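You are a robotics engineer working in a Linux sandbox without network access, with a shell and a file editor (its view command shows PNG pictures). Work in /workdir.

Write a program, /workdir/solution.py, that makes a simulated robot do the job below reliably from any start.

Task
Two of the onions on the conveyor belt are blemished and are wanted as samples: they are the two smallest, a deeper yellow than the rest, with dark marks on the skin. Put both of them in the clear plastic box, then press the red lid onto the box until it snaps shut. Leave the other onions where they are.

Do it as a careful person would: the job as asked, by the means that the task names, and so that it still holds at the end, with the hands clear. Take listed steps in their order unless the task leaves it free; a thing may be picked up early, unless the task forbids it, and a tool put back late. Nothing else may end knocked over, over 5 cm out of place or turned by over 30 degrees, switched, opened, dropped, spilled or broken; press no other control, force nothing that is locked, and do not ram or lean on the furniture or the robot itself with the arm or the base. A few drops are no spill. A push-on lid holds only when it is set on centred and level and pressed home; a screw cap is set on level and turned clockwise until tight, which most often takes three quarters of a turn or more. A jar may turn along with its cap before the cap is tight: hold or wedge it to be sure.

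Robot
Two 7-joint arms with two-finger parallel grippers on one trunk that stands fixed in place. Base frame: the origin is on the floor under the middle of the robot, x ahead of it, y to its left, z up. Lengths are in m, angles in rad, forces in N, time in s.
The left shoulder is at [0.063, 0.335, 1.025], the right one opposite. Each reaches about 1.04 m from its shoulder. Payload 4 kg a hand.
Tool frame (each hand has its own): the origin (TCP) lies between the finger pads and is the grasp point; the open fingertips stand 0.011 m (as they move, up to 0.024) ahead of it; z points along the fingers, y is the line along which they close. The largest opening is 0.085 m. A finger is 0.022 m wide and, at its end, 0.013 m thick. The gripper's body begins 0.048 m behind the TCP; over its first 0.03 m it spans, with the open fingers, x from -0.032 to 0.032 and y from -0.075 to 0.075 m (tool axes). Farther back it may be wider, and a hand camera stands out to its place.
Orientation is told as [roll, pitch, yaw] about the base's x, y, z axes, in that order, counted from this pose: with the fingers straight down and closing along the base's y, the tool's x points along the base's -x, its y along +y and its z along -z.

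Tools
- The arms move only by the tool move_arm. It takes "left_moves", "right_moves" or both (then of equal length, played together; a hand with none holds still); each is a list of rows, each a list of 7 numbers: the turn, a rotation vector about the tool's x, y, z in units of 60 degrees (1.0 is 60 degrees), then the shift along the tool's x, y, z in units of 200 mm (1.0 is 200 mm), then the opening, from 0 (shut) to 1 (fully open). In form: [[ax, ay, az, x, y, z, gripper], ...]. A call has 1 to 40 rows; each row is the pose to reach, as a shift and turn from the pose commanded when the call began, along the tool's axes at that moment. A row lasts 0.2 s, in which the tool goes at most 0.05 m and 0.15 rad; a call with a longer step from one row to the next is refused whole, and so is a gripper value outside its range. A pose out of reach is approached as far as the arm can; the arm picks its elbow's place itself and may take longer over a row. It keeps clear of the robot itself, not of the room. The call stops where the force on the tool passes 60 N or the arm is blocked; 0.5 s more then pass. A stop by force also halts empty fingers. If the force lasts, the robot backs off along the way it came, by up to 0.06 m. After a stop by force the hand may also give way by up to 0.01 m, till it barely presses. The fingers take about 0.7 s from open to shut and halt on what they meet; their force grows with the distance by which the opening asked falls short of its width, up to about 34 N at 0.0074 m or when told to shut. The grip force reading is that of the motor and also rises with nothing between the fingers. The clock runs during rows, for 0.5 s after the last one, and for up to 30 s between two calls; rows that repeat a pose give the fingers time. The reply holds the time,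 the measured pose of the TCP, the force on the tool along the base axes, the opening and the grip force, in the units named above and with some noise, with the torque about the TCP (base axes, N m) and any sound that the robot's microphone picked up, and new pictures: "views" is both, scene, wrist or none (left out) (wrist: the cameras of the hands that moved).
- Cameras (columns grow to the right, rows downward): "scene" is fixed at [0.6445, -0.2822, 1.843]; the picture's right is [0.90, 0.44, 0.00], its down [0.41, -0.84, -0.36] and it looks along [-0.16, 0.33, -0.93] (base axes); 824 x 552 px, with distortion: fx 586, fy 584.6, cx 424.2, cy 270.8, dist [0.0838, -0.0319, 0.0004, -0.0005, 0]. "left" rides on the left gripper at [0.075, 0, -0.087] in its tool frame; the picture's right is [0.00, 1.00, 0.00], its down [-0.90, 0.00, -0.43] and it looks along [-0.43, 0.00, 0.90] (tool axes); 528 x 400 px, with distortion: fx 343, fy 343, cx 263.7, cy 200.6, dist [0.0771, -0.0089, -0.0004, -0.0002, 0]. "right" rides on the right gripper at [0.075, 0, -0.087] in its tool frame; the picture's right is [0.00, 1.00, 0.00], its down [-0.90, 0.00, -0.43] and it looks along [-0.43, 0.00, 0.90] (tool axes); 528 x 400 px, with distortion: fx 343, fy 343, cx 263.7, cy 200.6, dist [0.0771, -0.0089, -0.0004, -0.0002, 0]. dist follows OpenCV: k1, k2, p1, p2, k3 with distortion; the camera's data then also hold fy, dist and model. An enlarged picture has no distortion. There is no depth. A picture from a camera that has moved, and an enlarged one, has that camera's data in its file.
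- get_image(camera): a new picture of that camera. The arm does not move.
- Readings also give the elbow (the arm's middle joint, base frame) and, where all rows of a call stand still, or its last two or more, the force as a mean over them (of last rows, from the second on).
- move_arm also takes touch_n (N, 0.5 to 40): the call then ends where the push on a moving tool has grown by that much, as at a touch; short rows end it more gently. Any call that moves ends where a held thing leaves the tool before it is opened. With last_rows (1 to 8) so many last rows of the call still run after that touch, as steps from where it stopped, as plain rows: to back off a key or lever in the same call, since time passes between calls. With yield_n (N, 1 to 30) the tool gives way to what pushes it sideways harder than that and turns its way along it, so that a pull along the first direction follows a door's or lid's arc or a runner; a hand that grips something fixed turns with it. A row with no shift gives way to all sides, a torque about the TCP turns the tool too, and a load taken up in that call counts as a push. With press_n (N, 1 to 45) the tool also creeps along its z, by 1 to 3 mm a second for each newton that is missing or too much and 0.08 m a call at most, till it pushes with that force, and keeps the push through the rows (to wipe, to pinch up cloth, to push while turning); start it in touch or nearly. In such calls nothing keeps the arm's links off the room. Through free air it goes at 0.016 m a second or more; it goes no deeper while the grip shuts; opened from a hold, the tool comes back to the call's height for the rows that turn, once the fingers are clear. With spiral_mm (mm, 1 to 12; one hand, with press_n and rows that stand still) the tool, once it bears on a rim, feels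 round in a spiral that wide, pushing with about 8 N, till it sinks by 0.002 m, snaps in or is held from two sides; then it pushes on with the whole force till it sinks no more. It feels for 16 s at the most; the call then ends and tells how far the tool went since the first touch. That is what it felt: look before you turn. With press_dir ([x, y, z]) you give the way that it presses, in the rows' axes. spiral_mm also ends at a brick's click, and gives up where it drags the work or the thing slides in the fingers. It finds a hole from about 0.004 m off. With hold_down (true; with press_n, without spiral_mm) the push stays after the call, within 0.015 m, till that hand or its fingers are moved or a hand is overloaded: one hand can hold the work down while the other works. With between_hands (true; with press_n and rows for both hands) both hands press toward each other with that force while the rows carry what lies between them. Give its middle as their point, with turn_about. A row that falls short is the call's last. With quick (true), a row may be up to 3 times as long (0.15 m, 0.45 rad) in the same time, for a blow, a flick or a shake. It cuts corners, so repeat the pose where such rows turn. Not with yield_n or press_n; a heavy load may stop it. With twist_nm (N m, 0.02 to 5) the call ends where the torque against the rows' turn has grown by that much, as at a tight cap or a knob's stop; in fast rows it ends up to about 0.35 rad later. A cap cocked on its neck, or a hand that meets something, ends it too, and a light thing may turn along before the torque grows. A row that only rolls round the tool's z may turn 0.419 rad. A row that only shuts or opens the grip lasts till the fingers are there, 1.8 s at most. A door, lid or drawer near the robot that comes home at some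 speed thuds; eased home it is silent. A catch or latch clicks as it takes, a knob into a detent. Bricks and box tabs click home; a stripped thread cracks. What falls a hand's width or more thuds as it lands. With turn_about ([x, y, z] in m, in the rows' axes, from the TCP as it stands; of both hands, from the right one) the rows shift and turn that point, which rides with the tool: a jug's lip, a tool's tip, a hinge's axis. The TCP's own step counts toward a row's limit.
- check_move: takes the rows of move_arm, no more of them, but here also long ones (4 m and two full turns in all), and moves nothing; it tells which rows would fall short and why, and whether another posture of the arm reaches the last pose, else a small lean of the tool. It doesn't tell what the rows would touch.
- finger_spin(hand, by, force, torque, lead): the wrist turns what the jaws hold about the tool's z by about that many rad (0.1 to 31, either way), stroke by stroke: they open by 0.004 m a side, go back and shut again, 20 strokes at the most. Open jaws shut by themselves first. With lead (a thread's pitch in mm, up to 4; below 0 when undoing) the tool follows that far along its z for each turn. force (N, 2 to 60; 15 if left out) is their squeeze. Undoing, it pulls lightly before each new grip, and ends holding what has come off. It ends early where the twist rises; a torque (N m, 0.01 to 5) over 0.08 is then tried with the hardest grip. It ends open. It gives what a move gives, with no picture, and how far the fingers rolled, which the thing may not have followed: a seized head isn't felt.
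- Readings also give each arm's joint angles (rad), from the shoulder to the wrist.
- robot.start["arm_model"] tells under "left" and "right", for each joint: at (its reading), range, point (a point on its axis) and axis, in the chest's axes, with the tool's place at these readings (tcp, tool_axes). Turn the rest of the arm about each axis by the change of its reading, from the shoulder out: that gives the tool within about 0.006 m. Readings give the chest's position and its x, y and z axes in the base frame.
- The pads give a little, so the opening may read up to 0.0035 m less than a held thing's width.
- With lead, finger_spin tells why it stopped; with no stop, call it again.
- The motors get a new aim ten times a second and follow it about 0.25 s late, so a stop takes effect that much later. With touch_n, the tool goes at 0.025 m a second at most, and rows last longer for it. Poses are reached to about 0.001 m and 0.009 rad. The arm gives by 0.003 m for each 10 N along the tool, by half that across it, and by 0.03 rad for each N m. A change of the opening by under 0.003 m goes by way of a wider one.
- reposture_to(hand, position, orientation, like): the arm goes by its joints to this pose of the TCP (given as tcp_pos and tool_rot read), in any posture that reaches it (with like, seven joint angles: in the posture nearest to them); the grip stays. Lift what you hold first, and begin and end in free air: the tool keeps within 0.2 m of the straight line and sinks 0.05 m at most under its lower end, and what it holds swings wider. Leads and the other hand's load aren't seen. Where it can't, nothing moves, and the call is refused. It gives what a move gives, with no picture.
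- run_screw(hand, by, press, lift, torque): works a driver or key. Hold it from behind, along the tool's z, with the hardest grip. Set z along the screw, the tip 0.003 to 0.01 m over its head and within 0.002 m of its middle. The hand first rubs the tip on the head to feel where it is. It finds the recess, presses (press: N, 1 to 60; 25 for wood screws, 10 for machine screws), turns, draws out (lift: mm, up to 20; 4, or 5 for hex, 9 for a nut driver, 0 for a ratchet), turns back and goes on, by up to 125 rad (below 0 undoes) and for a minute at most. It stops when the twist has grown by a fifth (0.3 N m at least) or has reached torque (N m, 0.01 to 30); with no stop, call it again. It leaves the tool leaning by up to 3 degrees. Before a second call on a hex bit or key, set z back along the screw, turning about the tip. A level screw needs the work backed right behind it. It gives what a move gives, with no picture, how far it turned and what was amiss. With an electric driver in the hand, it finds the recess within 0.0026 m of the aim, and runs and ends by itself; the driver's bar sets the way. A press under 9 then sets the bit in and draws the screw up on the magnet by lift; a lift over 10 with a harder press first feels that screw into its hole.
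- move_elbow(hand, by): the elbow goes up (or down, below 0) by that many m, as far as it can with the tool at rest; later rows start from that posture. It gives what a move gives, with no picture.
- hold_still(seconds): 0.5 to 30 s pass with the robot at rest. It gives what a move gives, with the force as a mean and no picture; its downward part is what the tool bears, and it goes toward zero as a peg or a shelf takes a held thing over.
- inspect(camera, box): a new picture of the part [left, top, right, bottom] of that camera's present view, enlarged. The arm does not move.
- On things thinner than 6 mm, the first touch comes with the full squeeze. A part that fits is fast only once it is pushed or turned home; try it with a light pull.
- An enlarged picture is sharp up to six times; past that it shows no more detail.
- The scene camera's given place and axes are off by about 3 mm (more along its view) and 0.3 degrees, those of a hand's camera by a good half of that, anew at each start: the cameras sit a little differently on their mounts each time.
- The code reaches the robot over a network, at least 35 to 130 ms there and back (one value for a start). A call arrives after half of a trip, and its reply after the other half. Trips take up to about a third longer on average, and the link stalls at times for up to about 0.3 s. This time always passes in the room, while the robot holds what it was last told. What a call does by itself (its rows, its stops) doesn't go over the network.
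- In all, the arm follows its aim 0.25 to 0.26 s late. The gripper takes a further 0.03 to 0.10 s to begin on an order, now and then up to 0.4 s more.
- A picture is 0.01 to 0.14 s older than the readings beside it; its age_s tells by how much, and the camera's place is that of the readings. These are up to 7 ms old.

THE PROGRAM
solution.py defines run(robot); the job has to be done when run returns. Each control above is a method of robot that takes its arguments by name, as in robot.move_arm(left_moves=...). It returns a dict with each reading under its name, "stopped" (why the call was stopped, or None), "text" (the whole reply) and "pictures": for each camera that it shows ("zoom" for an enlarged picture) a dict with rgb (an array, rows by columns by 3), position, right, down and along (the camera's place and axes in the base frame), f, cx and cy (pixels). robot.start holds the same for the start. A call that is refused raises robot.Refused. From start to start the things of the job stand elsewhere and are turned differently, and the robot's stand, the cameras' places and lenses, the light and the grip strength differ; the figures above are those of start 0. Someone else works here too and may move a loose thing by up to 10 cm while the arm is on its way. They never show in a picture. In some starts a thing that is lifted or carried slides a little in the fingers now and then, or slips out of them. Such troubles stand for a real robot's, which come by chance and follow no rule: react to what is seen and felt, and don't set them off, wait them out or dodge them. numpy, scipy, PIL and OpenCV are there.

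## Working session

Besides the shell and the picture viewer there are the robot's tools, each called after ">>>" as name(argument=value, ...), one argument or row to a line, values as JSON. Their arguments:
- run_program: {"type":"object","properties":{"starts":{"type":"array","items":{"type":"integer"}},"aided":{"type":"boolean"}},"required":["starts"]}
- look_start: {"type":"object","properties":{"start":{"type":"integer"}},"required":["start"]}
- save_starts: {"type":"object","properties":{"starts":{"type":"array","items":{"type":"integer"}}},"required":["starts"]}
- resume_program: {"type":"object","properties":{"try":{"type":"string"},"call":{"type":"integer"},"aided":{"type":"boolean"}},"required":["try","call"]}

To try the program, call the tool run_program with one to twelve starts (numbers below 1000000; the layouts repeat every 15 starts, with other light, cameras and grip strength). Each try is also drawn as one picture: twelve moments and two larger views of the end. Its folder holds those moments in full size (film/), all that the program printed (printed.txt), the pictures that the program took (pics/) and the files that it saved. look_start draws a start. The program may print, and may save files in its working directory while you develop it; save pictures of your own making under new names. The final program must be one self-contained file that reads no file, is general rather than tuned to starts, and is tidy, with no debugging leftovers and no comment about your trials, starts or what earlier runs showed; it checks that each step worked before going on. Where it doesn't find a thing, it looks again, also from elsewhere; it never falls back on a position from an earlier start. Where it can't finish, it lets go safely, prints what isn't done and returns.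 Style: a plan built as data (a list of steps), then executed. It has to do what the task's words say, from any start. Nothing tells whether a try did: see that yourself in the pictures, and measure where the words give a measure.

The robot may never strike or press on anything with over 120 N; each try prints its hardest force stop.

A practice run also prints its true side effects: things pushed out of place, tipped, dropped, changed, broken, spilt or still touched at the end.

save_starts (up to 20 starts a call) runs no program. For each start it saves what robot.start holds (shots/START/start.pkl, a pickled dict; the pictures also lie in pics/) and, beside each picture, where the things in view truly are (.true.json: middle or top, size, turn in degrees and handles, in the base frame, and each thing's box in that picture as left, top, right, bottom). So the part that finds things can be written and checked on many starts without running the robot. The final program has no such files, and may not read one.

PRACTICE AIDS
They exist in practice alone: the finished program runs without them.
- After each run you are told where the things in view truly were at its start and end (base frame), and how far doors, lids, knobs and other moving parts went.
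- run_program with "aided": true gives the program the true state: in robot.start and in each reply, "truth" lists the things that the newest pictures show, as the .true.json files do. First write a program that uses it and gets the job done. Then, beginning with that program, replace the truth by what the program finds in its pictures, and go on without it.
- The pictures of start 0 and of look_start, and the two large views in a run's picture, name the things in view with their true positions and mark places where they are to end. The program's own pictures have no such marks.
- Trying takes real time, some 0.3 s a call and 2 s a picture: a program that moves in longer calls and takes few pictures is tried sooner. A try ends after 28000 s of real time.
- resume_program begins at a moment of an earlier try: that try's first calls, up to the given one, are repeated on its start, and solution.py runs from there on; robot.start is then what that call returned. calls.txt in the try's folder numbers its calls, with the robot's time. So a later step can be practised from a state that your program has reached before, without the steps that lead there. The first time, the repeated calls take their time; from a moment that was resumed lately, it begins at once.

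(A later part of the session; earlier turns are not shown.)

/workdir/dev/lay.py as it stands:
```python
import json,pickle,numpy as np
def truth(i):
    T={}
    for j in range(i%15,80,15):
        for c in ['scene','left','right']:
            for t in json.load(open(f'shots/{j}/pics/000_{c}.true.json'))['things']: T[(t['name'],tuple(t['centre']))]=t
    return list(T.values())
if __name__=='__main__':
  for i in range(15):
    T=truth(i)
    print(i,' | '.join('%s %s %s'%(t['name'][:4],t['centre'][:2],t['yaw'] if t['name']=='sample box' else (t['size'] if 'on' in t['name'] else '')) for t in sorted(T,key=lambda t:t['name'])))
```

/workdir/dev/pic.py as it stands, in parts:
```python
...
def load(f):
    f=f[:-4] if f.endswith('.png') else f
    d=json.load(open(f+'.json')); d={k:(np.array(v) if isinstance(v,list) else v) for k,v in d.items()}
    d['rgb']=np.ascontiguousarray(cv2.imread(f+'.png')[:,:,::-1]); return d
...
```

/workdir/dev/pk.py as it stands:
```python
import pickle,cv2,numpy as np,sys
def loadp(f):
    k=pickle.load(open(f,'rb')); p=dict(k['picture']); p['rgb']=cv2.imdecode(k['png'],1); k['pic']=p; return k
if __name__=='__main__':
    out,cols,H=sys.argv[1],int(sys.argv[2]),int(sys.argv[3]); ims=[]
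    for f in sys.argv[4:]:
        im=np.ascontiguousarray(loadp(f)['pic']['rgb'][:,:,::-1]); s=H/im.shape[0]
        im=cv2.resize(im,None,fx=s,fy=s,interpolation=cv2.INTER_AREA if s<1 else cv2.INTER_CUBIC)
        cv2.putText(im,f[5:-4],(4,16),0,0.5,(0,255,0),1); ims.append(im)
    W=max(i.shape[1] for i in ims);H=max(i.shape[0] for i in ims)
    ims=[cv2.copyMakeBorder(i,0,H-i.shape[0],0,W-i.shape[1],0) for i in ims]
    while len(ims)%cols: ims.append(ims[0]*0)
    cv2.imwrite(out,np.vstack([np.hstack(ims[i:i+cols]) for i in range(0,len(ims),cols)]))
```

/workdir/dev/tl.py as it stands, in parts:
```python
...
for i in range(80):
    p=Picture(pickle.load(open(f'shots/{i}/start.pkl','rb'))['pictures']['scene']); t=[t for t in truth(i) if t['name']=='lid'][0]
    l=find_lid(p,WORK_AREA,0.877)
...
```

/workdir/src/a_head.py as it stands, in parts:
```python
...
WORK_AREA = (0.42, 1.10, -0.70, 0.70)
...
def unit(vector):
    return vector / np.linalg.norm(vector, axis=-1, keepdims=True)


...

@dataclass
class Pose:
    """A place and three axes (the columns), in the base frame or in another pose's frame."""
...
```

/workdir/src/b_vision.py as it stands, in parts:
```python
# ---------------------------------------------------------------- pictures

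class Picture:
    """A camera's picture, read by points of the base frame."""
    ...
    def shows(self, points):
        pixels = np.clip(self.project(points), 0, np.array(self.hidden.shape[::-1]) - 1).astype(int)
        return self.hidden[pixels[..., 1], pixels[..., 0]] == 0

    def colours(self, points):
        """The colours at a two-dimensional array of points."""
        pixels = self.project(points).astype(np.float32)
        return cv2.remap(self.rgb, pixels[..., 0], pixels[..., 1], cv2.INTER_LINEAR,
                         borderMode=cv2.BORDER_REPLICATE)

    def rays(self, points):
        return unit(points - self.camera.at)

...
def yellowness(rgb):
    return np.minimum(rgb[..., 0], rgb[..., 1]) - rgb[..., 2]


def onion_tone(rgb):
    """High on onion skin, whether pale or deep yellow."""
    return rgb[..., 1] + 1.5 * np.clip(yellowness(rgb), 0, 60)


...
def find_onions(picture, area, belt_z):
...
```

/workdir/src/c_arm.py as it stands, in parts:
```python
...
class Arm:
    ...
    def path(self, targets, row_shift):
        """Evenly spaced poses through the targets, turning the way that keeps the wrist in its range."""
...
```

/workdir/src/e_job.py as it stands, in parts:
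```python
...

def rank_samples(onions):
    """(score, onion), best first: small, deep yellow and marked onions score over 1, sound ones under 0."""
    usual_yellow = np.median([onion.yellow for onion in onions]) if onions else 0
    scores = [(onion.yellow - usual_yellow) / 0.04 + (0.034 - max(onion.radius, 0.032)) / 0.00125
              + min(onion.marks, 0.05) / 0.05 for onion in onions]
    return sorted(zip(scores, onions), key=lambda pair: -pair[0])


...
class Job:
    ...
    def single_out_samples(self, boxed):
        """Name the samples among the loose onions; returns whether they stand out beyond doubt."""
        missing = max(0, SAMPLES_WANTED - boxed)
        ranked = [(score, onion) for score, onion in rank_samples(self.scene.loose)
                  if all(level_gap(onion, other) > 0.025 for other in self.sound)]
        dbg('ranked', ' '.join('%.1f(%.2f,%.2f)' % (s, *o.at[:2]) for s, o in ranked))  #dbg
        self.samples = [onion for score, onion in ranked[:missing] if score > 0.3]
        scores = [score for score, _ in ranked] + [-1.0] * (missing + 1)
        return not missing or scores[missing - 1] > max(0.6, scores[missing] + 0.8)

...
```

```bash
cd /workdir; for s in 11 12 17; do echo == $s; grep -v "ranked\|find_\|onions" runs/020_start$s/log.txt | cut -c1-200; done
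```

```text
== 11
[  7  25.9] box at [0.6583 0.2864 0.9506] yaw 68.2 tilt 0.0 | err [0.3 3.4 2.6] yaw 0.2 true tilt 0
[  7  25.9] STEP the first blemished onion is in the box
[  9  38.6] grasp left cost 2.25 lean 60
[ 16  55.0] HOLD left 0.0674 25.4
[ 18  59.5]   follow_box 1.00 0.28
[ 18  59.5] box beside load at [0.6605 0.2854 0.9505] yaw 68.3 tilt 0.0 | err [2.5 2.4 2.5] yaw 0.3 true tilt 0
[ 18  59.5]   onion in tool [-3.7 -0.4  4.9]
[ 21  66.7] release short by 0.0051, width 0.0661
[ 25  73.3] box at [0.6584 0.2864 0.9507] yaw 68.2 tilt 0.0 | err [0.4 3.4 2.7] yaw 0.2 true tilt 0
[ 25  73.3] STEP the second blemished onion is in the box
[ 27  83.3] grasp left cost 0.23 lean 20
[ 34  96.0] HOLD left 0.0656 25.8
[ 36  98.7]   follow_box 1.00 0.32
[ 36  98.7] box beside load at [0.6584 0.2856 0.9507] yaw 68.3 tilt 0.0 | err [0.4 2.6 2.7] yaw 0.3 true tilt 0
[ 36  98.7]   onion in tool [-0.3 -0.3  4.3]
[ 39 105.5] release short by 0.0010, width 0.0654
[ 43 111.0] box at [0.6586 0.2864 0.9506] yaw 68.3 tilt 0.0 | err [0.6 3.4 2.6] yaw 0.3 true tilt 0
[ 43 111.0] STEP the lid lies centred and level on the box
[ 43 111.0] pinch left cost 1.49 lean 0
[ 45 116.6] lid at [ 0.6917 -0.0607  0.8799] yaw 180.0 tilt 0.4 | err [1.6 2.3 3.4] yaw -0.0 true tilt 0
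[ 45 116.6] pinch left cost 1.50 lean 0
[ 48 125.4] lid close 0.92 0.42 at [ 0.6918 -0.0639  0.8793] yaw -0.2 tilt 0.4 | err [ 1.8 -0.9  2.8] yaw -0.2 true tilt 0
[ 52 132.2] pinch touch True dz -0.0044
[ 53 133.8] HOLD left 0.012 25.8
[ 55 137.1]   > heard: thud
[ 55 137.1]   > stopped in row 4 (left hand): the held thing left the tool; the commanded pose is now the measured one
[ 55 137.1] SETBACK the left arm stopped in row 4 (left hand): the held thing left the tool; the commanded pose is now the measured one
[ 59 151.9] box at [0.6587 0.2864 0.9506] yaw 68.3 tilt 0.0 | err [0.7 3.4 2.6] yaw 0.3 true tilt 0
[ 59 151.9] STEP the lid lies centred and level on the box
[ 59 151.9] pinch left cost 1.51 lean 0
[ 61 157.4] lid at [ 0.7034 -0.0572  0.8804] yaw -179.3 tilt 0.3 | err [1.4 1.9 3.9] yaw -0.3 true tilt 0
[ 61 157.4] pinch left cost 1.52 lean 0
[ 64 167.0] lid close 0.87 0.40 at [ 0.7037 -0.0601  0.8803] yaw 0.6 tilt 0.3 | err [ 1.7 -1.1  3.8] yaw -0.4 true tilt 0
[ 68 174.1] pinch touch True dz -0.0056
[ 69 175.7] HOLD left 0.012 25.5
[ 73 181.5] lid held 1.00 0.21 at [0.6774 0.3273 1.0144] yaw 68.3 tilt 12.3 | err [1.1 2.  0.1] yaw 0.3 true tilt 13
[ 73 181.5]   in jaws [ 3.4 -1.8  0.1] [-0.   0.   0.3]
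[ 73 181.5]   follow_box 0.97 0.25
[ 73 181.5] box beside load at [0.6596 0.2847 0.9506] yaw 68.2 tilt 0.0 | err [1.6 1.7 2.6] yaw 0.2 true tilt 0
[ 77 188.2] hook touch True lift -0.0003
[ 78 192.0]   at [0.621, 0.195, 0.9795] F [-0.6, -2.4, -0.2] T [-0.08, 0.08, 0.01] w 0.012
[ 82 197.0] lid at [0.66   0.2878 0.9597] yaw 68.0 tilt 0.7 | err [1.  2.9 3.2] yaw -0.0 true tilt 0
[ 82 197.0] STEP the lid has snapped shut
[ 86 205.7] press touch z 0.9760
[ 87 208.1]   > heard: snap
[ 87 208.1]   at [0.6592, 0.2883, 0.9745] F [-4.4, -0.4, 21.4] T [0.0, 0.2, 0.01] w 0.0001
[ 90 212.3] lid at [0.6602 0.2879 0.9584] yaw 68.0 tilt 0.6 | err [1.2 2.9 3.9] yaw -0.0 true tilt 0
== 12
[  6  23.2] box at [0.5394 0.039  0.944 ] yaw 77.0 tilt 0.0 | err [-0.6  1.  -4. ] yaw -0.0 true tilt 0
[  6  23.2] STEP the first blemished onion is in the box
[  9  43.6] grasp right cost 0.08 lean 10
[ 15  55.7] HOLD right 0.0673 39.7
[ 17  58.9]   follow_box 1.00 0.24
[ 17  58.9] box beside load at [0.5395 0.0407 0.944 ] yaw 77.1 tilt 0.0 | err [-0.5  2.7 -4. ] yaw 0.1 true tilt 0
[ 17  58.9]   onion in tool [0.4 0.2 0.5]
[ 19  65.5] release short by 0.0050, width 0.0662
[ 23  71.5] box at [0.5389 0.0377 0.9477] yaw 77.1 tilt 0.0 | err [-1.1 -0.3 -0.3] yaw 0.1 true tilt 0
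[ 23  71.5] STEP the second blemished onion is in the box
[ 26  88.3] grasp left cost 0.23 lean 20
[ 33 101.2] HOLD left 0.0641 40.7
[ 35 104.9]   follow_box 1.00 0.25
[ 35 104.9] box beside load at [0.538  0.0395 0.9477] yaw 77.0 tilt 0.0 | err [-2.   1.5 -0.3] yaw -0.0 true tilt 0
[ 35 104.9]   onion in tool [-0.6 -0.9  0.3]
[ 38 111.5] release short by 0.0009, width 0.0621
[ 42 117.1] box at [0.5392 0.0393 0.9438] yaw 76.9 tilt 0.0 | err [-0.8  1.3 -4.2] yaw -0.1 true tilt 0
[ 42 117.1] STEP the lid lies centred and level on the box
[ 42 117.1] pinch right cost 1.50 lean 0
[ 45 127.9] lid at [ 0.5891 -0.1993  0.8765] yaw -179.9 tilt 0.2 | err [-0.9 -0.3 -0. ] yaw 0.1 true tilt 0
[ 45 127.9] pinch right cost 1.50 lean 0
[ 48 138.3] lid close 1.00 0.40 at [ 0.5912 -0.1984  0.8759] yaw 0.0 tilt 0.2 | err [ 1.2  0.6 -0.6] yaw 0.0 true tilt 0
[ 51 143.8] pinch touch True dz -0.0010
[ 52 145.4] HOLD right 0.0118 40.8
[ 56 151.4] lid held 1.00 0.21 at [0.5471 0.0781 1.005 ] yaw 77.0 tilt 12.7 | err [-1.5  0.9 -0.3] yaw 0.0 true tilt 12
[ 56 151.4]   in jaws [ 1.1 -0.4 -0.1] [-0.2 -0.4  0.1]
[ 56 151.4]   follow_box 0.89 0.24
[ 56 151.4] box beside load at [0.5387 0.038  0.9439] yaw 77.2 tilt 0.0 | err [-1.3  0.  -4.1] yaw 0.2 true tilt 0
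[ 60 156.7] hook touch True lift 0.0081
[ 60 156.7] SETBACK the lid's end did not go over the rim
[ 68 182.0] box at [0.5387 0.0384 0.9442] yaw 76.9 tilt 0.0 | err [-1.3  0.4 -3.8] yaw -0.1 true tilt 0
[ 68 182.0] STEP the lid lies centred and level on the box
[ 68 182.0] pinch right cost 1.50 lean 0
[ 71 192.8] lid at [ 0.5907 -0.1985  0.8766] yaw 180.0 tilt 0.2 | err [-0.4  0.5  0.1] yaw -0.0 true tilt 0
[ 71 192.8] pinch right cost 1.50 lean 0
[ 74 203.2] lid close 1.00 0.40 at [ 0.5922 -0.198   0.876 ] yaw 0.1 tilt 0.2 | err [ 1.1  1.  -0.5] yaw 0.1 true tilt 0
[ 76 207.8] pinch touch True dz -0.0010
[ 77 209.4] HOLD right 0.0122 41.2
[ 81 215.4] lid held 1.00 0.21 at [0.5459 0.0773 1.0051] yaw 76.6 tilt 12.3 | err [-1.6  0.   6.8] yaw -0.4 true tilt 8
[ 81 215.4]   in jaws [ 0.7  2.  -0.1] [-0.1 -0.4 -0.1]
[ 81 215.4]   follow_box 0.91 0.24
[ 81 215.4] box beside load at [0.5388 0.0383 0.9442] yaw 77.1 tilt 0.0 | err [-1.2  0.3 -3.8] yaw 0.1 true tilt 0
[ 82 217.2]   > stopped in row 4 (right hand): the held thing left the tool; the commanded pose is now the measured one
[ 82 217.2] SETBACK the right arm stopped in row 4 (right hand): the held thing left the tool; the commanded pose is now the measured one
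[ 86 225.7] lid at [0.5461 0.0714 0.9549] yaw 76.9 tilt 4.4 | err [-1.   0.8 -4.6] yaw -0.1 true tilt 4
[ 86 225.7] STEP the lid lies centred and level on the box
[ 86 225.7] pinch right cost 1.64 lean 0
[ 89 236.3] lid at [0.5458 0.0699 0.9588] yaw 77.0 tilt 4.1 | err [-1.3 -0.7 -0.6] yaw -0.0 true tilt 4
[ 89 236.3] pinch right cost 1.63 lean 0
[ 91 241.7] lid close 1.00 0.40 at [0.5457 0.0713 0.9582] yaw 77.1 tilt 4.1 | err [-1.4  0.8 -1.3] yaw 0.1 true tilt 4
[ 93 246.1] pinch touch True dz -0.0008
[ 94 247.7] HOLD right 0.0122 40.5
[ 98 251.8] lid held 1.00 0.21 at [0.5472 0.0806 1.0061] yaw 77.7 tilt 12.1 | err [-1.4  1.4 -0.2] yaw -0.3 true tilt 12
[ 98 251.8]   in jaws [ 1.5  0.3 -0. ] [-0.1 -0.2  0.2]
[ 98 251.8]   follow_box 0.92 0.24
[ 98 251.8] box beside load at [0.5388 0.0382 0.9443] yaw 77.2 tilt 0.0 | err [-1.2  0.2 -3.7] yaw 0.2 true tilt 0
[101 257.2] hook touch True lift 0.0014
[102 260.8]   at [0.5171, -0.0566, 0.9762] F [-2.5, -5.2, 4.7] T [0.07, 0.03, 0.04] w 0.0122
[106 267.2] lid at [0.5394 0.0393 0.956 ] yaw 77.1 tilt 0.1 | err [-1.6  0.3 -0.5] yaw 0.1 true tilt 0
[106 267.2] STEP the lid has snapped shut
[111 281.8] press touch z 0.9761
[112 284.2]   > heard: snap
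[112 284.2]   at [0.5395, 0.038, 0.9744] F [-4.1, 2.7, 22.6] T [0.14, 0.16, -0.01] w 0.0002
[115 288.2] lid at [0.5397 0.0399 0.9507] yaw 77.0 tilt 0.5 | err [-1.4  0.9 -3.8] yaw -0.0 true tilt 0
== 17
[  7  25.6] box at [0.6231 0.3089 0.9487] yaw 112.2 tilt 0.0 | err [1.1 0.9 0.7] yaw 0.2 true tilt 0
[  7  25.6] STEP the first blemished onion is in the box
[  9  38.3] grasp left cost 0.70 lean 40
[ 16  54.7] HOLD left 0.0652 30.6
[ 18  58.5]   follow_box 1.00 0.28
[ 18  58.5] box beside load at [0.6228 0.3091 0.9487] yaw 112.2 tilt 0.0 | err [0.8 1.1 0.7] yaw 0.2 true tilt 0
[ 18  58.5]   onion in tool [-1.4  0.1  1.4]
[ 21  65.8] release short by 0.0013, width 0.0652
[ 25  71.5] box at [0.6229 0.3087 0.9487] yaw 112.0 tilt 0.0 | err [0.9 0.7 0.7] yaw 0.0 true tilt 0
[ 25  71.5] STEP the second blemished onion is in the box
[ 27  82.4] grasp left cost 0.08 lean 10
[ 33  93.8] HOLD left 0.065 30.6
[ 35  97.0]   follow_box 0.96 0.31
[ 35  97.0] box beside load at [0.6222 0.3084 0.9483] yaw 112.3 tilt 0.0 | err [0.2 0.4 0.3] yaw 0.3 true tilt 0
[ 35  97.0]   onion in tool [-0.8  0.4  0.9]
[ 38 102.6] release short by 0.0009, width 0.0650
[ 42 109.1] box at [0.6229 0.3088 0.9488] yaw 112.0 tilt 0.0 | err [0.9 0.8 0.8] yaw 0.0 true tilt 0
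[ 42 109.1] STEP the lid lies centred and level on the box
[ 42 109.1] pinch left cost 1.64 lean 0
[ 44 114.1] lid at [ 0.6413 -0.0375  0.8778] yaw -0.1 tilt 0.3 | err [1.3 0.5 1.3] yaw -0.1 true tilt 0
[ 44 114.1] pinch left cost 1.64 lean 0
[ 47 122.9] lid close 0.95 0.41 at [ 0.6404 -0.0378  0.8774] yaw -0.2 tilt 0.3 | err [0.3 0.2 0.9] yaw -0.2 true tilt 0
[ 51 129.5] pinch touch True dz -0.0025
[ 52 131.1] HOLD left 0.0119 31.4
[ 54 133.4]   > stopped in row 2 (left hand): the held thing left the tool; the commanded pose is now the measured one
[ 54 133.4] SETBACK the left arm stopped in row 2 (left hand): the held thing left the tool; the commanded pose is now the measured one
[ 59 148.7] box at [0.6228 0.3089 0.9488] yaw 112.1 tilt 0.0 | err [0.8 0.9 0.8] yaw 0.1 true tilt 0
[ 59 148.7] STEP the lid lies centred and level on the box
[ 59 148.7] pinch left cost 1.64 lean 0
[ 61 154.5] lid at [ 0.6391 -0.0378  0.8777] yaw 179.8 tilt 0.3 | err [1.  0.2 1.2] yaw -0.2 true tilt 0
[ 61 154.5] pinch left cost 1.64 lean 0
[ 64 163.4] lid close 1.00 0.40 at [ 0.6378 -0.0378  0.8772] yaw -0.4 tilt 0.3 | err [-0.2  0.2  0.7] yaw -0.4 true tilt 0
[ 67 169.1] pinch touch True dz -0.0021
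[ 68 170.6] HOLD left 0.0121 31.0
[ 72 177.7] lid held 1.00 0.22 at [0.6075 0.3486 1.0096] yaw 112.1 tilt 12.5 | err [0.9 0.4 5.3] yaw 0.1 true tilt 9
[ 72 177.7]   in jaws [ 1.9 -0.3 -0.1] [-0.1 -0.4  0. ]
[ 72 177.7]   follow_box 1.00 0.23
[ 72 177.7] box beside load at [0.6223 0.3093 0.9488] yaw 112.1 tilt 0.0 | err [0.3 1.3 0.8] yaw 0.1 true tilt 0
[ 75 183.3] hook touch True lift -0.0029
[ 76 187.1]   at [0.6588, 0.2193, 0.9776] F [0.0, -3.1, 1.1] T [0.0, 0.0, 0.07] w 0.0121
[ 80 192.2] lid at [0.6221 0.3115 0.9569] yaw 112.1 tilt 0.6 | err [1.1 1.4 0.4] yaw 0.1 true tilt 0
[ 80 192.2] STEP the lid has snapped shut
[ 84 200.1] press touch z 0.9762
[ 85 202.5]   > heard: snap
[ 85 202.5]   at [0.6226, 0.3118, 0.9744] F [-3.3, -0.4, 22.9] T [-0.05, 0.13, 0.05] w 0.0001
[ 88 207.4] lid at [0.6226 0.3109 0.9558] yaw 112.1 tilt 0.6 | err [0.6 0.8 1.3] yaw 0.1 true tilt 0
```

```bash
cd /workdir; cat > dev/hist.py <<'E'
import sys,glob,pickle,numpy as np
for d in sys.argv[1:]:
    last={}; out=[]
    for f in sorted(glob.glob(d+'/p[0-9]*.pkl')):
        k=pickle.load(open(f,'rb'))
        for t in k.get('truth') or []:
            n=t['name']+str(t['size'] if 'onion' in t['name'] and 0 else ''); c=np.array(t['centre'])
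            L=last.setdefault(n,[])
            if not any(np.linalg.norm(c-x)<0.012 for x in L):
                if L and ('onion' not in n): out.append('%s@%s %s'%(n[:9],f[-7:-4],c))
                elif 'onion' in n and c[2]<0.89: out.append('%s@%s %s'%(n[:4],f[-7:-4],c[:2]))
                L.append(c)
    print(d,' '.join(out))
E
python3 dev/hist.py runs/020_* | cut -c1-700; grep -h "onion in tool" runs/*/log.txt | cut -c14- | tr '\n' ';'
```

```text
runs/020_start10 blem@004 [0.876 0.399] blem@004 [0.808 0.065] onio@006 [0.778 0.364] onio@006 [0.865 0.217] onio@006 [0.909 0.317] onio@008 [ 0.724 -0.147] onio@008 [ 0.866 -0.16 ] onio@008 [ 0.858 -0.239] blem@023 [0.61  0.226] blem@040 [0.59  0.302] lid@053 [0.62  0.23  1.002] lid@062 [0.596 0.262 0.948]
runs/020_start11 blem@005 [0.823 0.168] blem@005 [0.948 0.019] onio@007 [0.828 0.287] onio@007 [0.915 0.141] onio@007 [0.959 0.241] onio@009 [ 0.774 -0.223] onio@009 [ 0.916 -0.237] onio@009 [ 0.908 -0.316] blem@025 [0.634 0.253] blem@043 [0.689 0.302] lid@059 [ 0.702 -0.059  0.868] lid@073 [0.677 0.327 1.006] lid@082 [0.659 0.285 0.948]
runs/020_start12 blem@004 [0.848 0.28 ] blem@004 [ 0.755 -0.13 ] onio@006 [0.728 0.151] onio@006 [0.815 0.005] onio@006 [0.859 0.104] onio@009 [ 0.674 -0.359] onio@009 [ 0.816 -0.373] onio@009 [ 0.808 -0.452] blem@023 [0.535 0.066] blem@042 [ 0.521 -0.007] lid@056 [0.549 0.079 0.997] lid@086 [0.547 0.07  0.951] lid@106 [0.541 0.039 0.948]
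runs/020_start13 blem@004 [0.811 0.122] blem@004 [ 0.889 -0.053] onio@006 [0.778 0.355] onio@006 [0.865 0.209] onio@006 [0.909 0.308] onio@008 [ 0.866 -0.169] onio@008 [ 0.724 -0.156] onio@008 [ 0.858 -0.248] blem@023 [0.592 0.397] blem@041 [0.625 0.331] lid@054 [0.613 0.42  0.999] lid@063 [0.618 0.385 0.948]
runs/020_start14 blem@005 [0.796 0.399] blem@005 [ 0.924 -0.074] onio@007 [0.778 0.301] onio@007 [0.865 0.155] onio@007 [0.909 0.254] onio@010 [ 0.866 -0.223] onio@010 [ 0.724 -0.21 ] onio@010 [ 0.858 -0.302] blem@026 [0.563 0.227] blem@045 [0.577 0.162] lid@057 [0.569 0.247 1.   ] lid@066 [0.575 0.209 0.948]
runs/020_start15 blem@004 [0.728 0.219] blem@004 [ 0.757 -0.181] onio@006 [0.728 0.123] onio@006 [ 0.815 -0.024] onio@006 [0.859 0.076] onio@009 [ 0.674 -0.388] onio@009 [ 0.816 -0.402] onio@009 [ 0.808 -0.481] blem@025 [0.575 0.083] blem@044 [0.486 0.056] lid@059 [0.582 0.094 0.995] lid@067 [0.549 0.075 0.948]
runs/020_start16 blem@004 [0.778 0.262] blem@004 [0.9   0.072] onio@006 [0.778 0.365] onio@006 [0.865 0.219] onio@006 [0.909 0.318] onio@008 [ 0.866 -0.159] onio@008 [ 0.724 -0.145] onio@008 [ 0.858 -0.238] blem@023 [0.63  0.423] blem@041 [0.57 0.35] lid@055 [0.649 0.403 0.998] lid@064 [0.611 0.39  0.948]
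runs/020_start17 blem@005 [0.77 0.13] blem@005 [ 0.878 -0.027] onio@007 [0.778 0.312] onio@007 [0.865 0.166] onio@007 [0.909 0.265] onio@009 [ 0.866 -0.212] onio@009 [ 0.724 -0.198] onio@009 [ 0.858 -0.291] blem@025 [0.618 0.295] blem@042 [0.604 0.356] lid@072 [0.606 0.35  0.996] lid@080 [0.621 0.31  0.948]
runs/020_start18 blem@005 [ 0.879 -0.028] blem@005 [ 0.917 -0.137] onio@007 [0.778 0.236] onio@007 [0.865 0.09 ] onio@007 [0.909 0.189] onio@010 [ 0.866 -0.288] onio@010 [ 0.724 -0.274] onio@010 [ 0.858 -0.367] blem@026 [0.621 0.045] blem@043 [0.604 0.118] lid@058 [0.628 0.064 1.   ] lid@066 [0.602 0.088 0.948]
runs/020_start19 blem@004 [0.78  0.367] blem@004 [ 0.818 -0.212] onio@006 [0.778 0.182] onio@006 [0.865 0.035] onio@006 [0.909 0.135] onio@009 [ 0.724 -0.329] onio@009 [ 0.866 -0.343] onio@009 [ 0.858 -0.422] blem@025 [0.718 0.035] blem@043 [0.634 0.027] lid@057 [0.731 0.042 0.996] lid@066 [0.693 0.03  0.948]
runs/020_start8 blem@005 [0.8   0.225] blem@005 [ 0.858 -0.277] onio@007 [0.778 0.044] onio@007 [ 0.865 -0.103] onio@007 [ 0.909 -0.003] onio@009 [ 0.866 -0.481] onio@009 [ 0.724 -0.467] onio@009 [ 0.858 -0.56 ] blem@050 [0.583 0.087]
runs/020_start9 blem@005 [0.928 0.24 ] blem@005 [ 0.818 -0.204] onio@007 [0.778 0.18 ] onio@007 [0.865 0.033] onio@007 [0.909 0.133] onio@010 [ 0.724 -0.331] onio@010 [ 0.866 -0.345] onio@010 [ 0.858 -0.424] blem@026 [0.578 0.266] blem@043 [0.565 0.18 ] lid@057 [0.569 0.251 0.999] lid@065 [0.574 0.211 0.948]
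 onion in tool [-2.4 -0.4  4.4]; onion in tool [-1.  -0.2  1.5]; onion in tool [-3.7 -0.4  4.9]; onion in tool [-0.3 -0.3  4.3]; onion in tool [0.4 0.2 0.5]; onion in tool [-0.6 -0.9  0.3]; onion in tool [-2.   0.2  1.4]; onion in tool [ 0.3 -1.6 -0.9]; onion in tool [ 2.4 -0.2 -0.9]; onion in tool [-1.5 -0.2  1.5]; onion in tool [-0.3  0.3  2.1]; onion in tool [ 0.3 -1.  -1.2]; onion in tool [-0.2  0.3 -0.2]; onion in tool [-1.7 -0.2 -0.8]; onion in tool [-1.4  0.1  1.4]; onion in tool [-0.8  0.4  0.9]; onion in tool [-1.4 -0.9  3.4]; onion in tool [0.8 1.4 2. ]; onion in tool [2.3 1.2 1.4]; onion in tool [1.8 0.8 3.6]; onion in tool [-2.9 -0.2  1.8]; onion in tool [-3.1 -0.7 -1.7]; onion in tool [ 1.4 -0.3 -2.1];
```

```bash
cd /workdir; cat > dev/tv.py <<'E'
import sys,pickle,json,time,glob
sys.path.insert(0,'dev')
from lay import truth
from pk import loadp
def dbg(*a): pass
exec(open('src/a_head.py').read()+open('src/b_vision.py').read())
src=open('src/e_job.py').read(); exec(src[src.index('def rank_samples'):src.index('@dataclass\nclass Load')])
def show(tag,p,B,area=WORK_AREA,allp=False):
    R=rank_samples(find_onions(p,area,0.85))
    lab=[min(np.linalg.norm(o.at[:2]-b[:2]) for b in B)<0.02 for s,o in R]
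    bad=len(R)!=8 or lab[:2]!=[True,True] or R[1][0]<1.2 or R[2][0]>0.3
    if bad or allp: print(tag,len(R),' '.join(('*' if l else '')+'%.1f[%.0f/%.2f/%d/%.1f]'%(s,o.radius*2000,o.yellow,o.marks*100,o.clear_edge)+('(%.2f,%.2f)'%tuple(o.at[:2]) if o.clear_edge<0.6 else '') for l,(s,o) in list(zip(lab,R)) if l or s>-0.3 or o.clear_edge<0.6))
    return [(l,s,o) for l,(s,o) in zip(lab,R)]
A=[]
for i in range(80):
    p=Picture(pickle.load(open(f'shots/{i}/start.pkl','rb'))['pictures']['scene']); T=truth(i)
    A+=show(i,p,[np.array(t['centre']) for t in T if t['name']=='blemished onion'])
print('edge pct',np.percentile([o.clear_edge for l,s,o in A],[0,1,2,5,10,50]))
print('edge blem',np.percentile([o.clear_edge for l,s,o in A if l],[0,1,2,5,10,50]))
E
python3 dev/tv.py
```

```text
0 5 *5.6[66/0.34/7/1.0] *4.3[65/0.27/5/1.0]
3 7 *5.3[66/0.31/4/1.0] *2.8[65/0.22/1/0.9] 0.1[66/0.12/0/0.8] -1.2[71/0.15/0/0.5](0.87,-0.29)
5 9 *5.5[65/0.31/5/1.0] *3.3[65/0.23/3/1.0] -2.5[72/0.09/10/0.5](0.47,0.62)
7 6 *5.8[66/0.30/6/1.0] *4.0[64/0.24/0/1.0]
12 9 *5.5[67/0.32/5/1.0] *2.7[64/0.18/1/0.9] -0.2[68/0.15/0/0.9] -0.4[59/0.03/5/0.4](0.44,-0.03)
13 8 *4.7[65/0.30/1/0.9] *3.6[64/0.25/0/1.0] 0.6[65/0.14/0/0.8] -0.3[67/0.15/0/1.0]
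15 7 *5.6[66/0.29/1/1.0] *2.2[65/0.14/0/0.9]
21 7 *5.4[66/0.27/3/1.0] *4.0[65/0.20/2/0.9]
23 7 *5.5[66/0.30/5/1.0] *3.9[65/0.23/4/1.0] -2.7[74/0.13/0/0.6](0.87,-0.48)
28 7 *3.8[66/0.13/0/1.0] *0.8[66/0.00/0/0.9]
35 7 *5.9[66/0.32/5/1.0] *3.4[64/0.23/0/0.9]
37 7 *5.7[66/0.33/5/1.0] *4.1[64/0.27/0/1.0]
40 6 *5.9[66/0.34/5/1.0] *3.6[64/0.26/0/1.0] -2.5[74/0.17/0/0.5](0.72,-0.14)
56 6 *5.6[65/0.30/3/0.9] *3.2[65/0.22/1/0.9] 0.6[66/0.14/0/0.8] -0.0[67/0.14/0/1.0] -0.6[61/0.03/6/0.4](1.05,-0.12)
60 6 *5.5[66/0.33/4/1.0] *3.2[65/0.23/3/1.0]
63 7 *5.8[65/0.30/6/0.9] *3.0[64/0.21/0/0.9]
edge pct [0.36666667 0.48333333 0.61466667 0.85       0.9        0.96666667]
edge blem [0.9        0.90983333 0.91666667 0.9325     0.93333333 0.96666667]
```

```bash
cd /workdir; cat > dev/tc.py <<'E'
import sys,pickle,json,time,glob
sys.path.insert(0,'dev')
from lay import truth
from pk import loadp
def dbg(*a): pass
exec(open('src/a_head.py').read()+open('src/b_vision.py').read())
D=[]
def grab(tag,cam,p,T,belt=0.85):
    B=[np.array(t['centre']) for t in T if t['name']=='blemished onion']
    S=[np.array(t['centre']) for t in T if t['name']=='onion']
    out=[]
    for o in find_onions(p,WORK_AREA,belt):
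        lab='b' if B and min(np.linalg.norm(o.at-b) for b in B)<0.02 else ('s' if cam=='scene' and o.clear_edge>0.6 or S and min(np.linalg.norm(o.at-b) for b in S)<0.02 else 'x')
        ray=p.rays(o.at); f=unit(np.cross(ray,p.camera.axes[:,1])); g=np.linspace(-0.045,0.045,91)
        pts=o.at+g[None,:,None]*f+g[:,None,None]*np.cross(ray,f)
        out.append((lab,o.__dict__,p.colours(pts),p.shows(pts)))
    D.append((tag,cam,out))
for i in range(80):
    grab(str(i),'scene',Picture(pickle.load(open(f'shots/{i}/start.pkl','rb'))['pictures']['scene']),truth(i))
for f in sorted(glob.glob('runs/*/p[0-9]*.pkl')):
    k=loadp(f)
    if k['camera']!='scene' and k.get('truth'): grab(f[5:-4],k['camera'],Picture(k['pic']),k['truth'])
pickle.dump(D,open('/tmp/D.pkl','wb'))
rows=[]
for tag,cam,out in D:
    if tag in('28','8','13','56','43','58','73','15','23'):
        ims=[o[2] for o in sorted(out,key=lambda o:o[0])][:8]
        ims+=[ims[0]*0]*(8-len(ims)); rows.append(np.hstack(ims))
cv2.imwrite('/tmp/a.png',cv2.resize(np.vstack(rows)[:,:,::-1],None,fx=1.5,fy=1.5))
E
python3 dev/tc.py
```

```text
[ WARN:0@125.814] global loadsave.cpp:1063 imwrite_ Unsupported depth image for selected encoder is fallbacked to CV_8U.
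```

View /tmp/a.png

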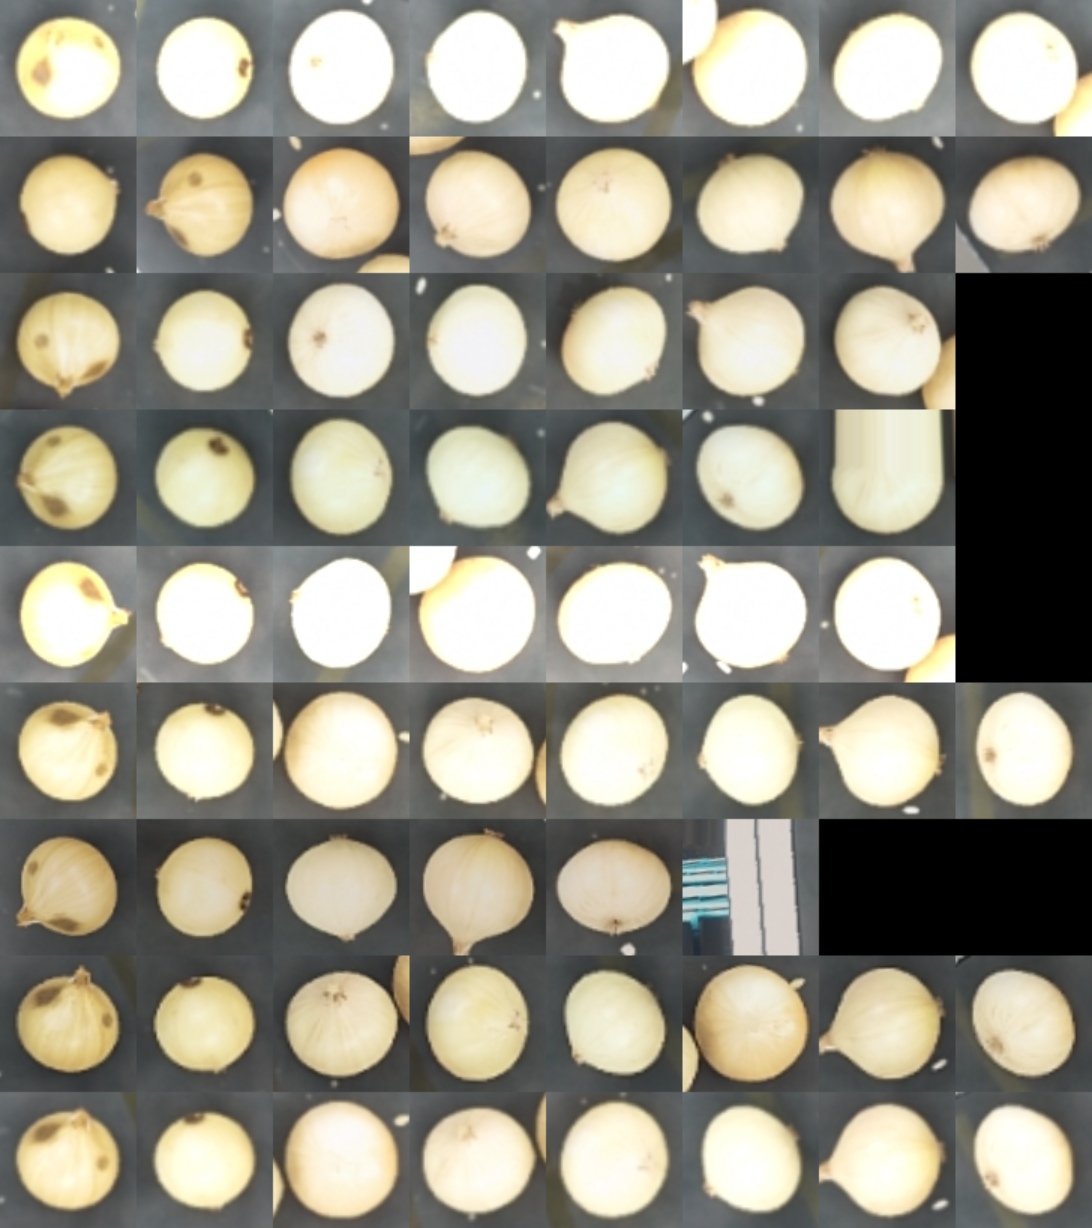

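```bash
cd /workdir; cat > dev/tf.py <<'E'
import pickle,numpy as np,cv2,math
from scipy.optimize import least_squares
exec(open('src/a_head.py').read()+open('src/b_vision.py').read())
D=pickle.load(open('/tmp/D.pkl','rb'))
ang=np.arange(60)*math.pi/30; rad=np.arange(18,45,0.25)
def feats(o,im,sh):
    X=(45+np.cos(ang)[:,None]*rad).astype(np.float32);Y=(45+np.sin(ang)[:,None]*rad).astype(np.float32)
    rgb=cv2.remap(im,X,Y,cv2.INTER_LINEAR); ok=cv2.remap(sh.astype(np.float32),X,Y,cv2.INTER_LINEAR)>0.99
    tone=cv2.GaussianBlur(onion_tone(rgb),(0,1),3); fall=np.roll(tone,7,1)-np.roll(tone,-7,1); fall[:,:7]=fall[:,-7:]=0
    fall[:,np.abs(rad-o['radius']*1000)>8]=0
    e=fall.argmax(1); sharp=(fall.max(1)>40)&ok[np.arange(60),np.minimum(e+8,len(rad)-1)]
    H=np.stack([np.ones(60),np.cos(ang),np.sin(ang),np.cos(2*ang),np.sin(2*ang)],1)
    r=least_squares(lambda c:np.append(H[sharp]@c-rad[e[sharp]],0.5*c[3:]),[o['radius']*1000,0,0,0,0],loss='cauchy',f_scale=0.7)
    R=H@r.x; major=2*(r.x[0]+np.hypot(*r.x[3:]))
    rel=rad[None]/R[:,None]
    inner=ok&(rel<0.87); ring=ok&(rel<0.93)
    G=rgb[...,1]; 
    yy=yellowness(rgb)/(G+1)
    band=ok&(rel>0.7)&(rel<0.93)
    y1=np.median(yy[band]) if band.any() else 0
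    lum=rgb.mean(-1)
    m=np.mean(G[ring]<0.6*np.median(G[ring]))
    good=np.sum(np.abs(r.fun[:-2])<1.5)/max(1,ok[:,-30].sum())
    return major,y1,m,good,ok[:,-30].mean()
F=[]
for tag,cam,out in D:
    F.append((tag,cam,[(lab,o,feats(o,im,sh)) for lab,o,im,sh in out]))
pickle.dump(F,open('/tmp/F.pkl','wb'))
for camk in('scene','wrist'):
  for lab in 'bsx':
    L=[(o['radius']*2000,f[0],o['yellow'],f[1],o['marks'],f[2],o['clear_edge'],f[3]) for t,c,out in F if (c=='scene')==(camk=='scene') for l,o,f in out if l==lab and (f[4]>0.8 or lab=='x')]
    print(camk,lab,len(L)); print(np.round(np.percentile(L,[0,2,10,50,90,98,100],axis=0).T,2))
E
python3 dev/tf.py
```

```text
scene b 160
[[6.363e+01 6.392e+01 6.428e+01 6.504e+01 6.668e+01 6.750e+01 6.804e+01]
 [6.482e+01 6.520e+01 6.573e+01 6.733e+01 6.835e+01 6.891e+01 6.945e+01]
 [0.000e+00 8.000e-02 1.400e-01 2.500e-01 3.200e-01 3.600e-01 3.700e-01]
 [2.000e-02 1.400e-01 1.900e-01 2.800e-01 3.400e-01 3.600e-01 3.800e-01]
 [0.000e+00 0.000e+00 0.000e+00 2.000e-02 6.000e-02 7.000e-02 8.000e-02]
 [0.000e+00 0.000e+00 0.000e+00 2.000e-02 5.000e-02 7.000e-02 7.000e-02]
 [9.000e-01 9.200e-01 9.300e-01 9.700e-01 1.000e+00 1.000e+00 1.000e+00]
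 [8.500e-01 8.800e-01 9.000e-01 9.300e-01 1.000e+00 1.000e+00 1.000e+00]]
scene s 442
[[ 6.488e+01  6.704e+01  6.773e+01  7.097e+01  7.587e+01  7.634e+01
   7.750e+01]
 [ 7.224e+01  7.252e+01  7.291e+01  7.464e+01  7.729e+01  7.779e+01
   7.943e+01]
 [-1.000e-02  0.000e+00  5.000e-02  1.300e-01  1.900e-01  2.400e-01
   2.900e-01]
 [ 0.000e+00  1.000e-02  8.000e-02  1.500e-01  2.000e-01  2.600e-01
   3.200e-01]
 [ 0.000e+00  0.000e+00  0.000e+00  0.000e+00  1.000e-02  2.000e-02
   4.000e-02]
 [ 0.000e+00  0.000e+00  0.000e+00  0.000e+00  0.000e+00  1.000e-02
   3.000e-02]
 [ 7.200e-01  8.500e-01  9.000e-01  9.800e-01  1.000e+00  1.000e+00
   1.000e+00]
 [ 8.200e-01  8.500e-01  8.700e-01  9.500e-01  1.000e+00  1.000e+00
   1.060e+00]]
scene x 12
[[5.869e+01 5.923e+01 6.181e+01 7.379e+01 7.551e+01 7.655e+01 7.684e+01]
 [6.867e+01 6.913e+01 7.106e+01 7.662e+01 8.137e+01 9.025e+01 9.274e+01]
 [3.000e-02 3.000e-02 3.000e-02 1.400e-01 2.100e-01 2.400e-01 2.500e-01]
 [2.000e-02 2.000e-02 3.000e-02 1.600e-01 2.500e-01 2.900e-01 3.000e-01]
 [0.000e+00 0.000e+00 0.000e+00 0.000e+00 6.000e-02 9.000e-02 1.000e-01]
 [0.000e+00 0.000e+00 0.000e+00 0.000e+00 5.000e-02 1.600e-01 1.900e-01]
 [3.700e-01 3.700e-01 4.000e-01 4.800e-01 5.500e-01 5.900e-01 6.000e-01]
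 [2.800e-01 2.900e-01 3.200e-01 9.100e-01 1.000e+00 1.000e+00 1.000e+00]]
wrist b 120
[[6.356e+01 6.370e+01 6.408e+01 6.514e+01 6.691e+01 6.742e+01 6.771e+01]
 [6.529e+01 6.537e+01 6.589e+01 6.759e+01 6.941e+01 6.957e+01 6.969e+01]
 [0.000e+00 6.000e-02 1.600e-01 2.600e-01 3.200e-01 3.600e-01 3.700e-01]
 [2.000e-02 9.000e-02 1.900e-01 2.800e-01 3.400e-01 3.700e-01 3.800e-01]
 [0.000e+00 0.000e+00 0.000e+00 2.000e-02 7.000e-02 9.000e-02 9.000e-02]
 [0.000e+00 0.000e+00 0.000e+00 1.000e-02 7.000e-02 9.000e-02 1.000e-01]
 [5.500e-01 8.500e-01 9.300e-01 9.800e-01 1.000e+00 1.000e+00 1.000e+00]
 [3.700e-01 7.500e-01 8.700e-01 9.300e-01 9.800e-01 1.000e+00 1.000e+00]]
wrist s 77
[[ 5.715e+01  6.635e+01  6.764e+01  7.134e+01  7.304e+01  7.570e+01
   7.572e+01]
 [ 6.863e+01  7.129e+01  7.256e+01  7.442e+01  7.654e+01  7.730e+01
   7.736e+01]
 [-0.000e+00  3.000e-02  9.000e-02  1.300e-01  1.600e-01  2.200e-01
   2.800e-01]
 [ 0.000e+00  5.000e-02  1.000e-01  1.500e-01  1.800e-01  2.000e-01
   2.500e-01]
 [ 0.000e+00  0.000e+00  0.000e+00  0.000e+00  2.000e-02  9.000e-02
   1.500e-01]
 [ 0.000e+00  0.000e+00  0.000e+00  0.000e+00  1.000e-02  9.000e-02
   1.000e-01]
 [ 6.200e-01  7.500e-01  8.300e-01  1.000e+00  1.000e+00  1.000e+00
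   1.000e+00]
 [ 5.900e-01  7.700e-01  8.400e-01  9.500e-01  1.000e+00  1.020e+00
   1.120e+00]]
wrist x 16
[[ 5.6000e+01  5.6070e+01  5.6580e+01  6.1910e+01  7.1540e+01  8.0370e+01
   8.3710e+01]
 [ 5.7430e+01  5.8650e+01  6.1870e+01  8.4640e+01  1.1135e+02  1.4864e+02
   1.6322e+02]
 [ 3.0000e-02  4.0000e-02  6.0000e-02  9.0000e-02  2.7000e-01  3.2000e-01
   3.5000e-01]
 [-6.0000e-02 -4.0000e-02 -0.0000e+00  6.0000e-02  1.7000e-01  2.7000e-01
   3.0000e-01]
 [ 0.0000e+00  0.0000e+00  0.0000e+00  0.0000e+00  5.0000e-02  1.5000e-01
   1.8000e-01]
 [ 0.0000e+00  0.0000e+00  0.0000e+00  0.0000e+00  3.0000e-02  1.1000e-01
   1.4000e-01]
 [ 3.7000e-01  3.7000e-01  3.8000e-01  4.7000e-01  5.5000e-01  5.7000e-01
   5.7000e-01]
 [ 2.7000e-01  2.7000e-01  3.1000e-01  4.4000e-01  5.6000e-01  5.8000e-01
   5.9000e-01]]
```

```bash
cd /workdir; python3 - <<'E'
import pickle,numpy as np,cv2
F=pickle.load(open('/tmp/F.pkl','rb'));D=pickle.load(open('/tmp/D.pkl','rb'))
ims=[]
for (t,c,out),(_,_,o2) in zip(F,D):
    for (l,o,f),(_,_,im,sh) in zip(out,o2):
        if (l!='x' and f[3]<0.78) or (l=='x' and (c!='scene' or f[3]<0.8)) or (l=='s' and f[0]<71.5) or (l=='b' and f[0]>70):
            im=cv2.resize(np.ascontiguousarray((im*(0.4+0.6*sh[...,None]))[:,:,::-1]).astype(np.uint8),(160,160))
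            cv2.putText(im,'%s %.0f g%.2f e%.2f'%(l,f[0],f[3],o['clear_edge']),(2,12),0,0.42,(0,255,0),1); cv2.putText(im,t,(2,155),0,0.42,(0,255,0),1); ims.append(im)
while len(ims)%10: ims.append(ims[0]*0)
cv2.imwrite('/tmp/a.png',np.vstack([np.hstack(ims[i:i+10]) for i in range(0,len(ims),10)]))
E
```

```text
(no output)
```

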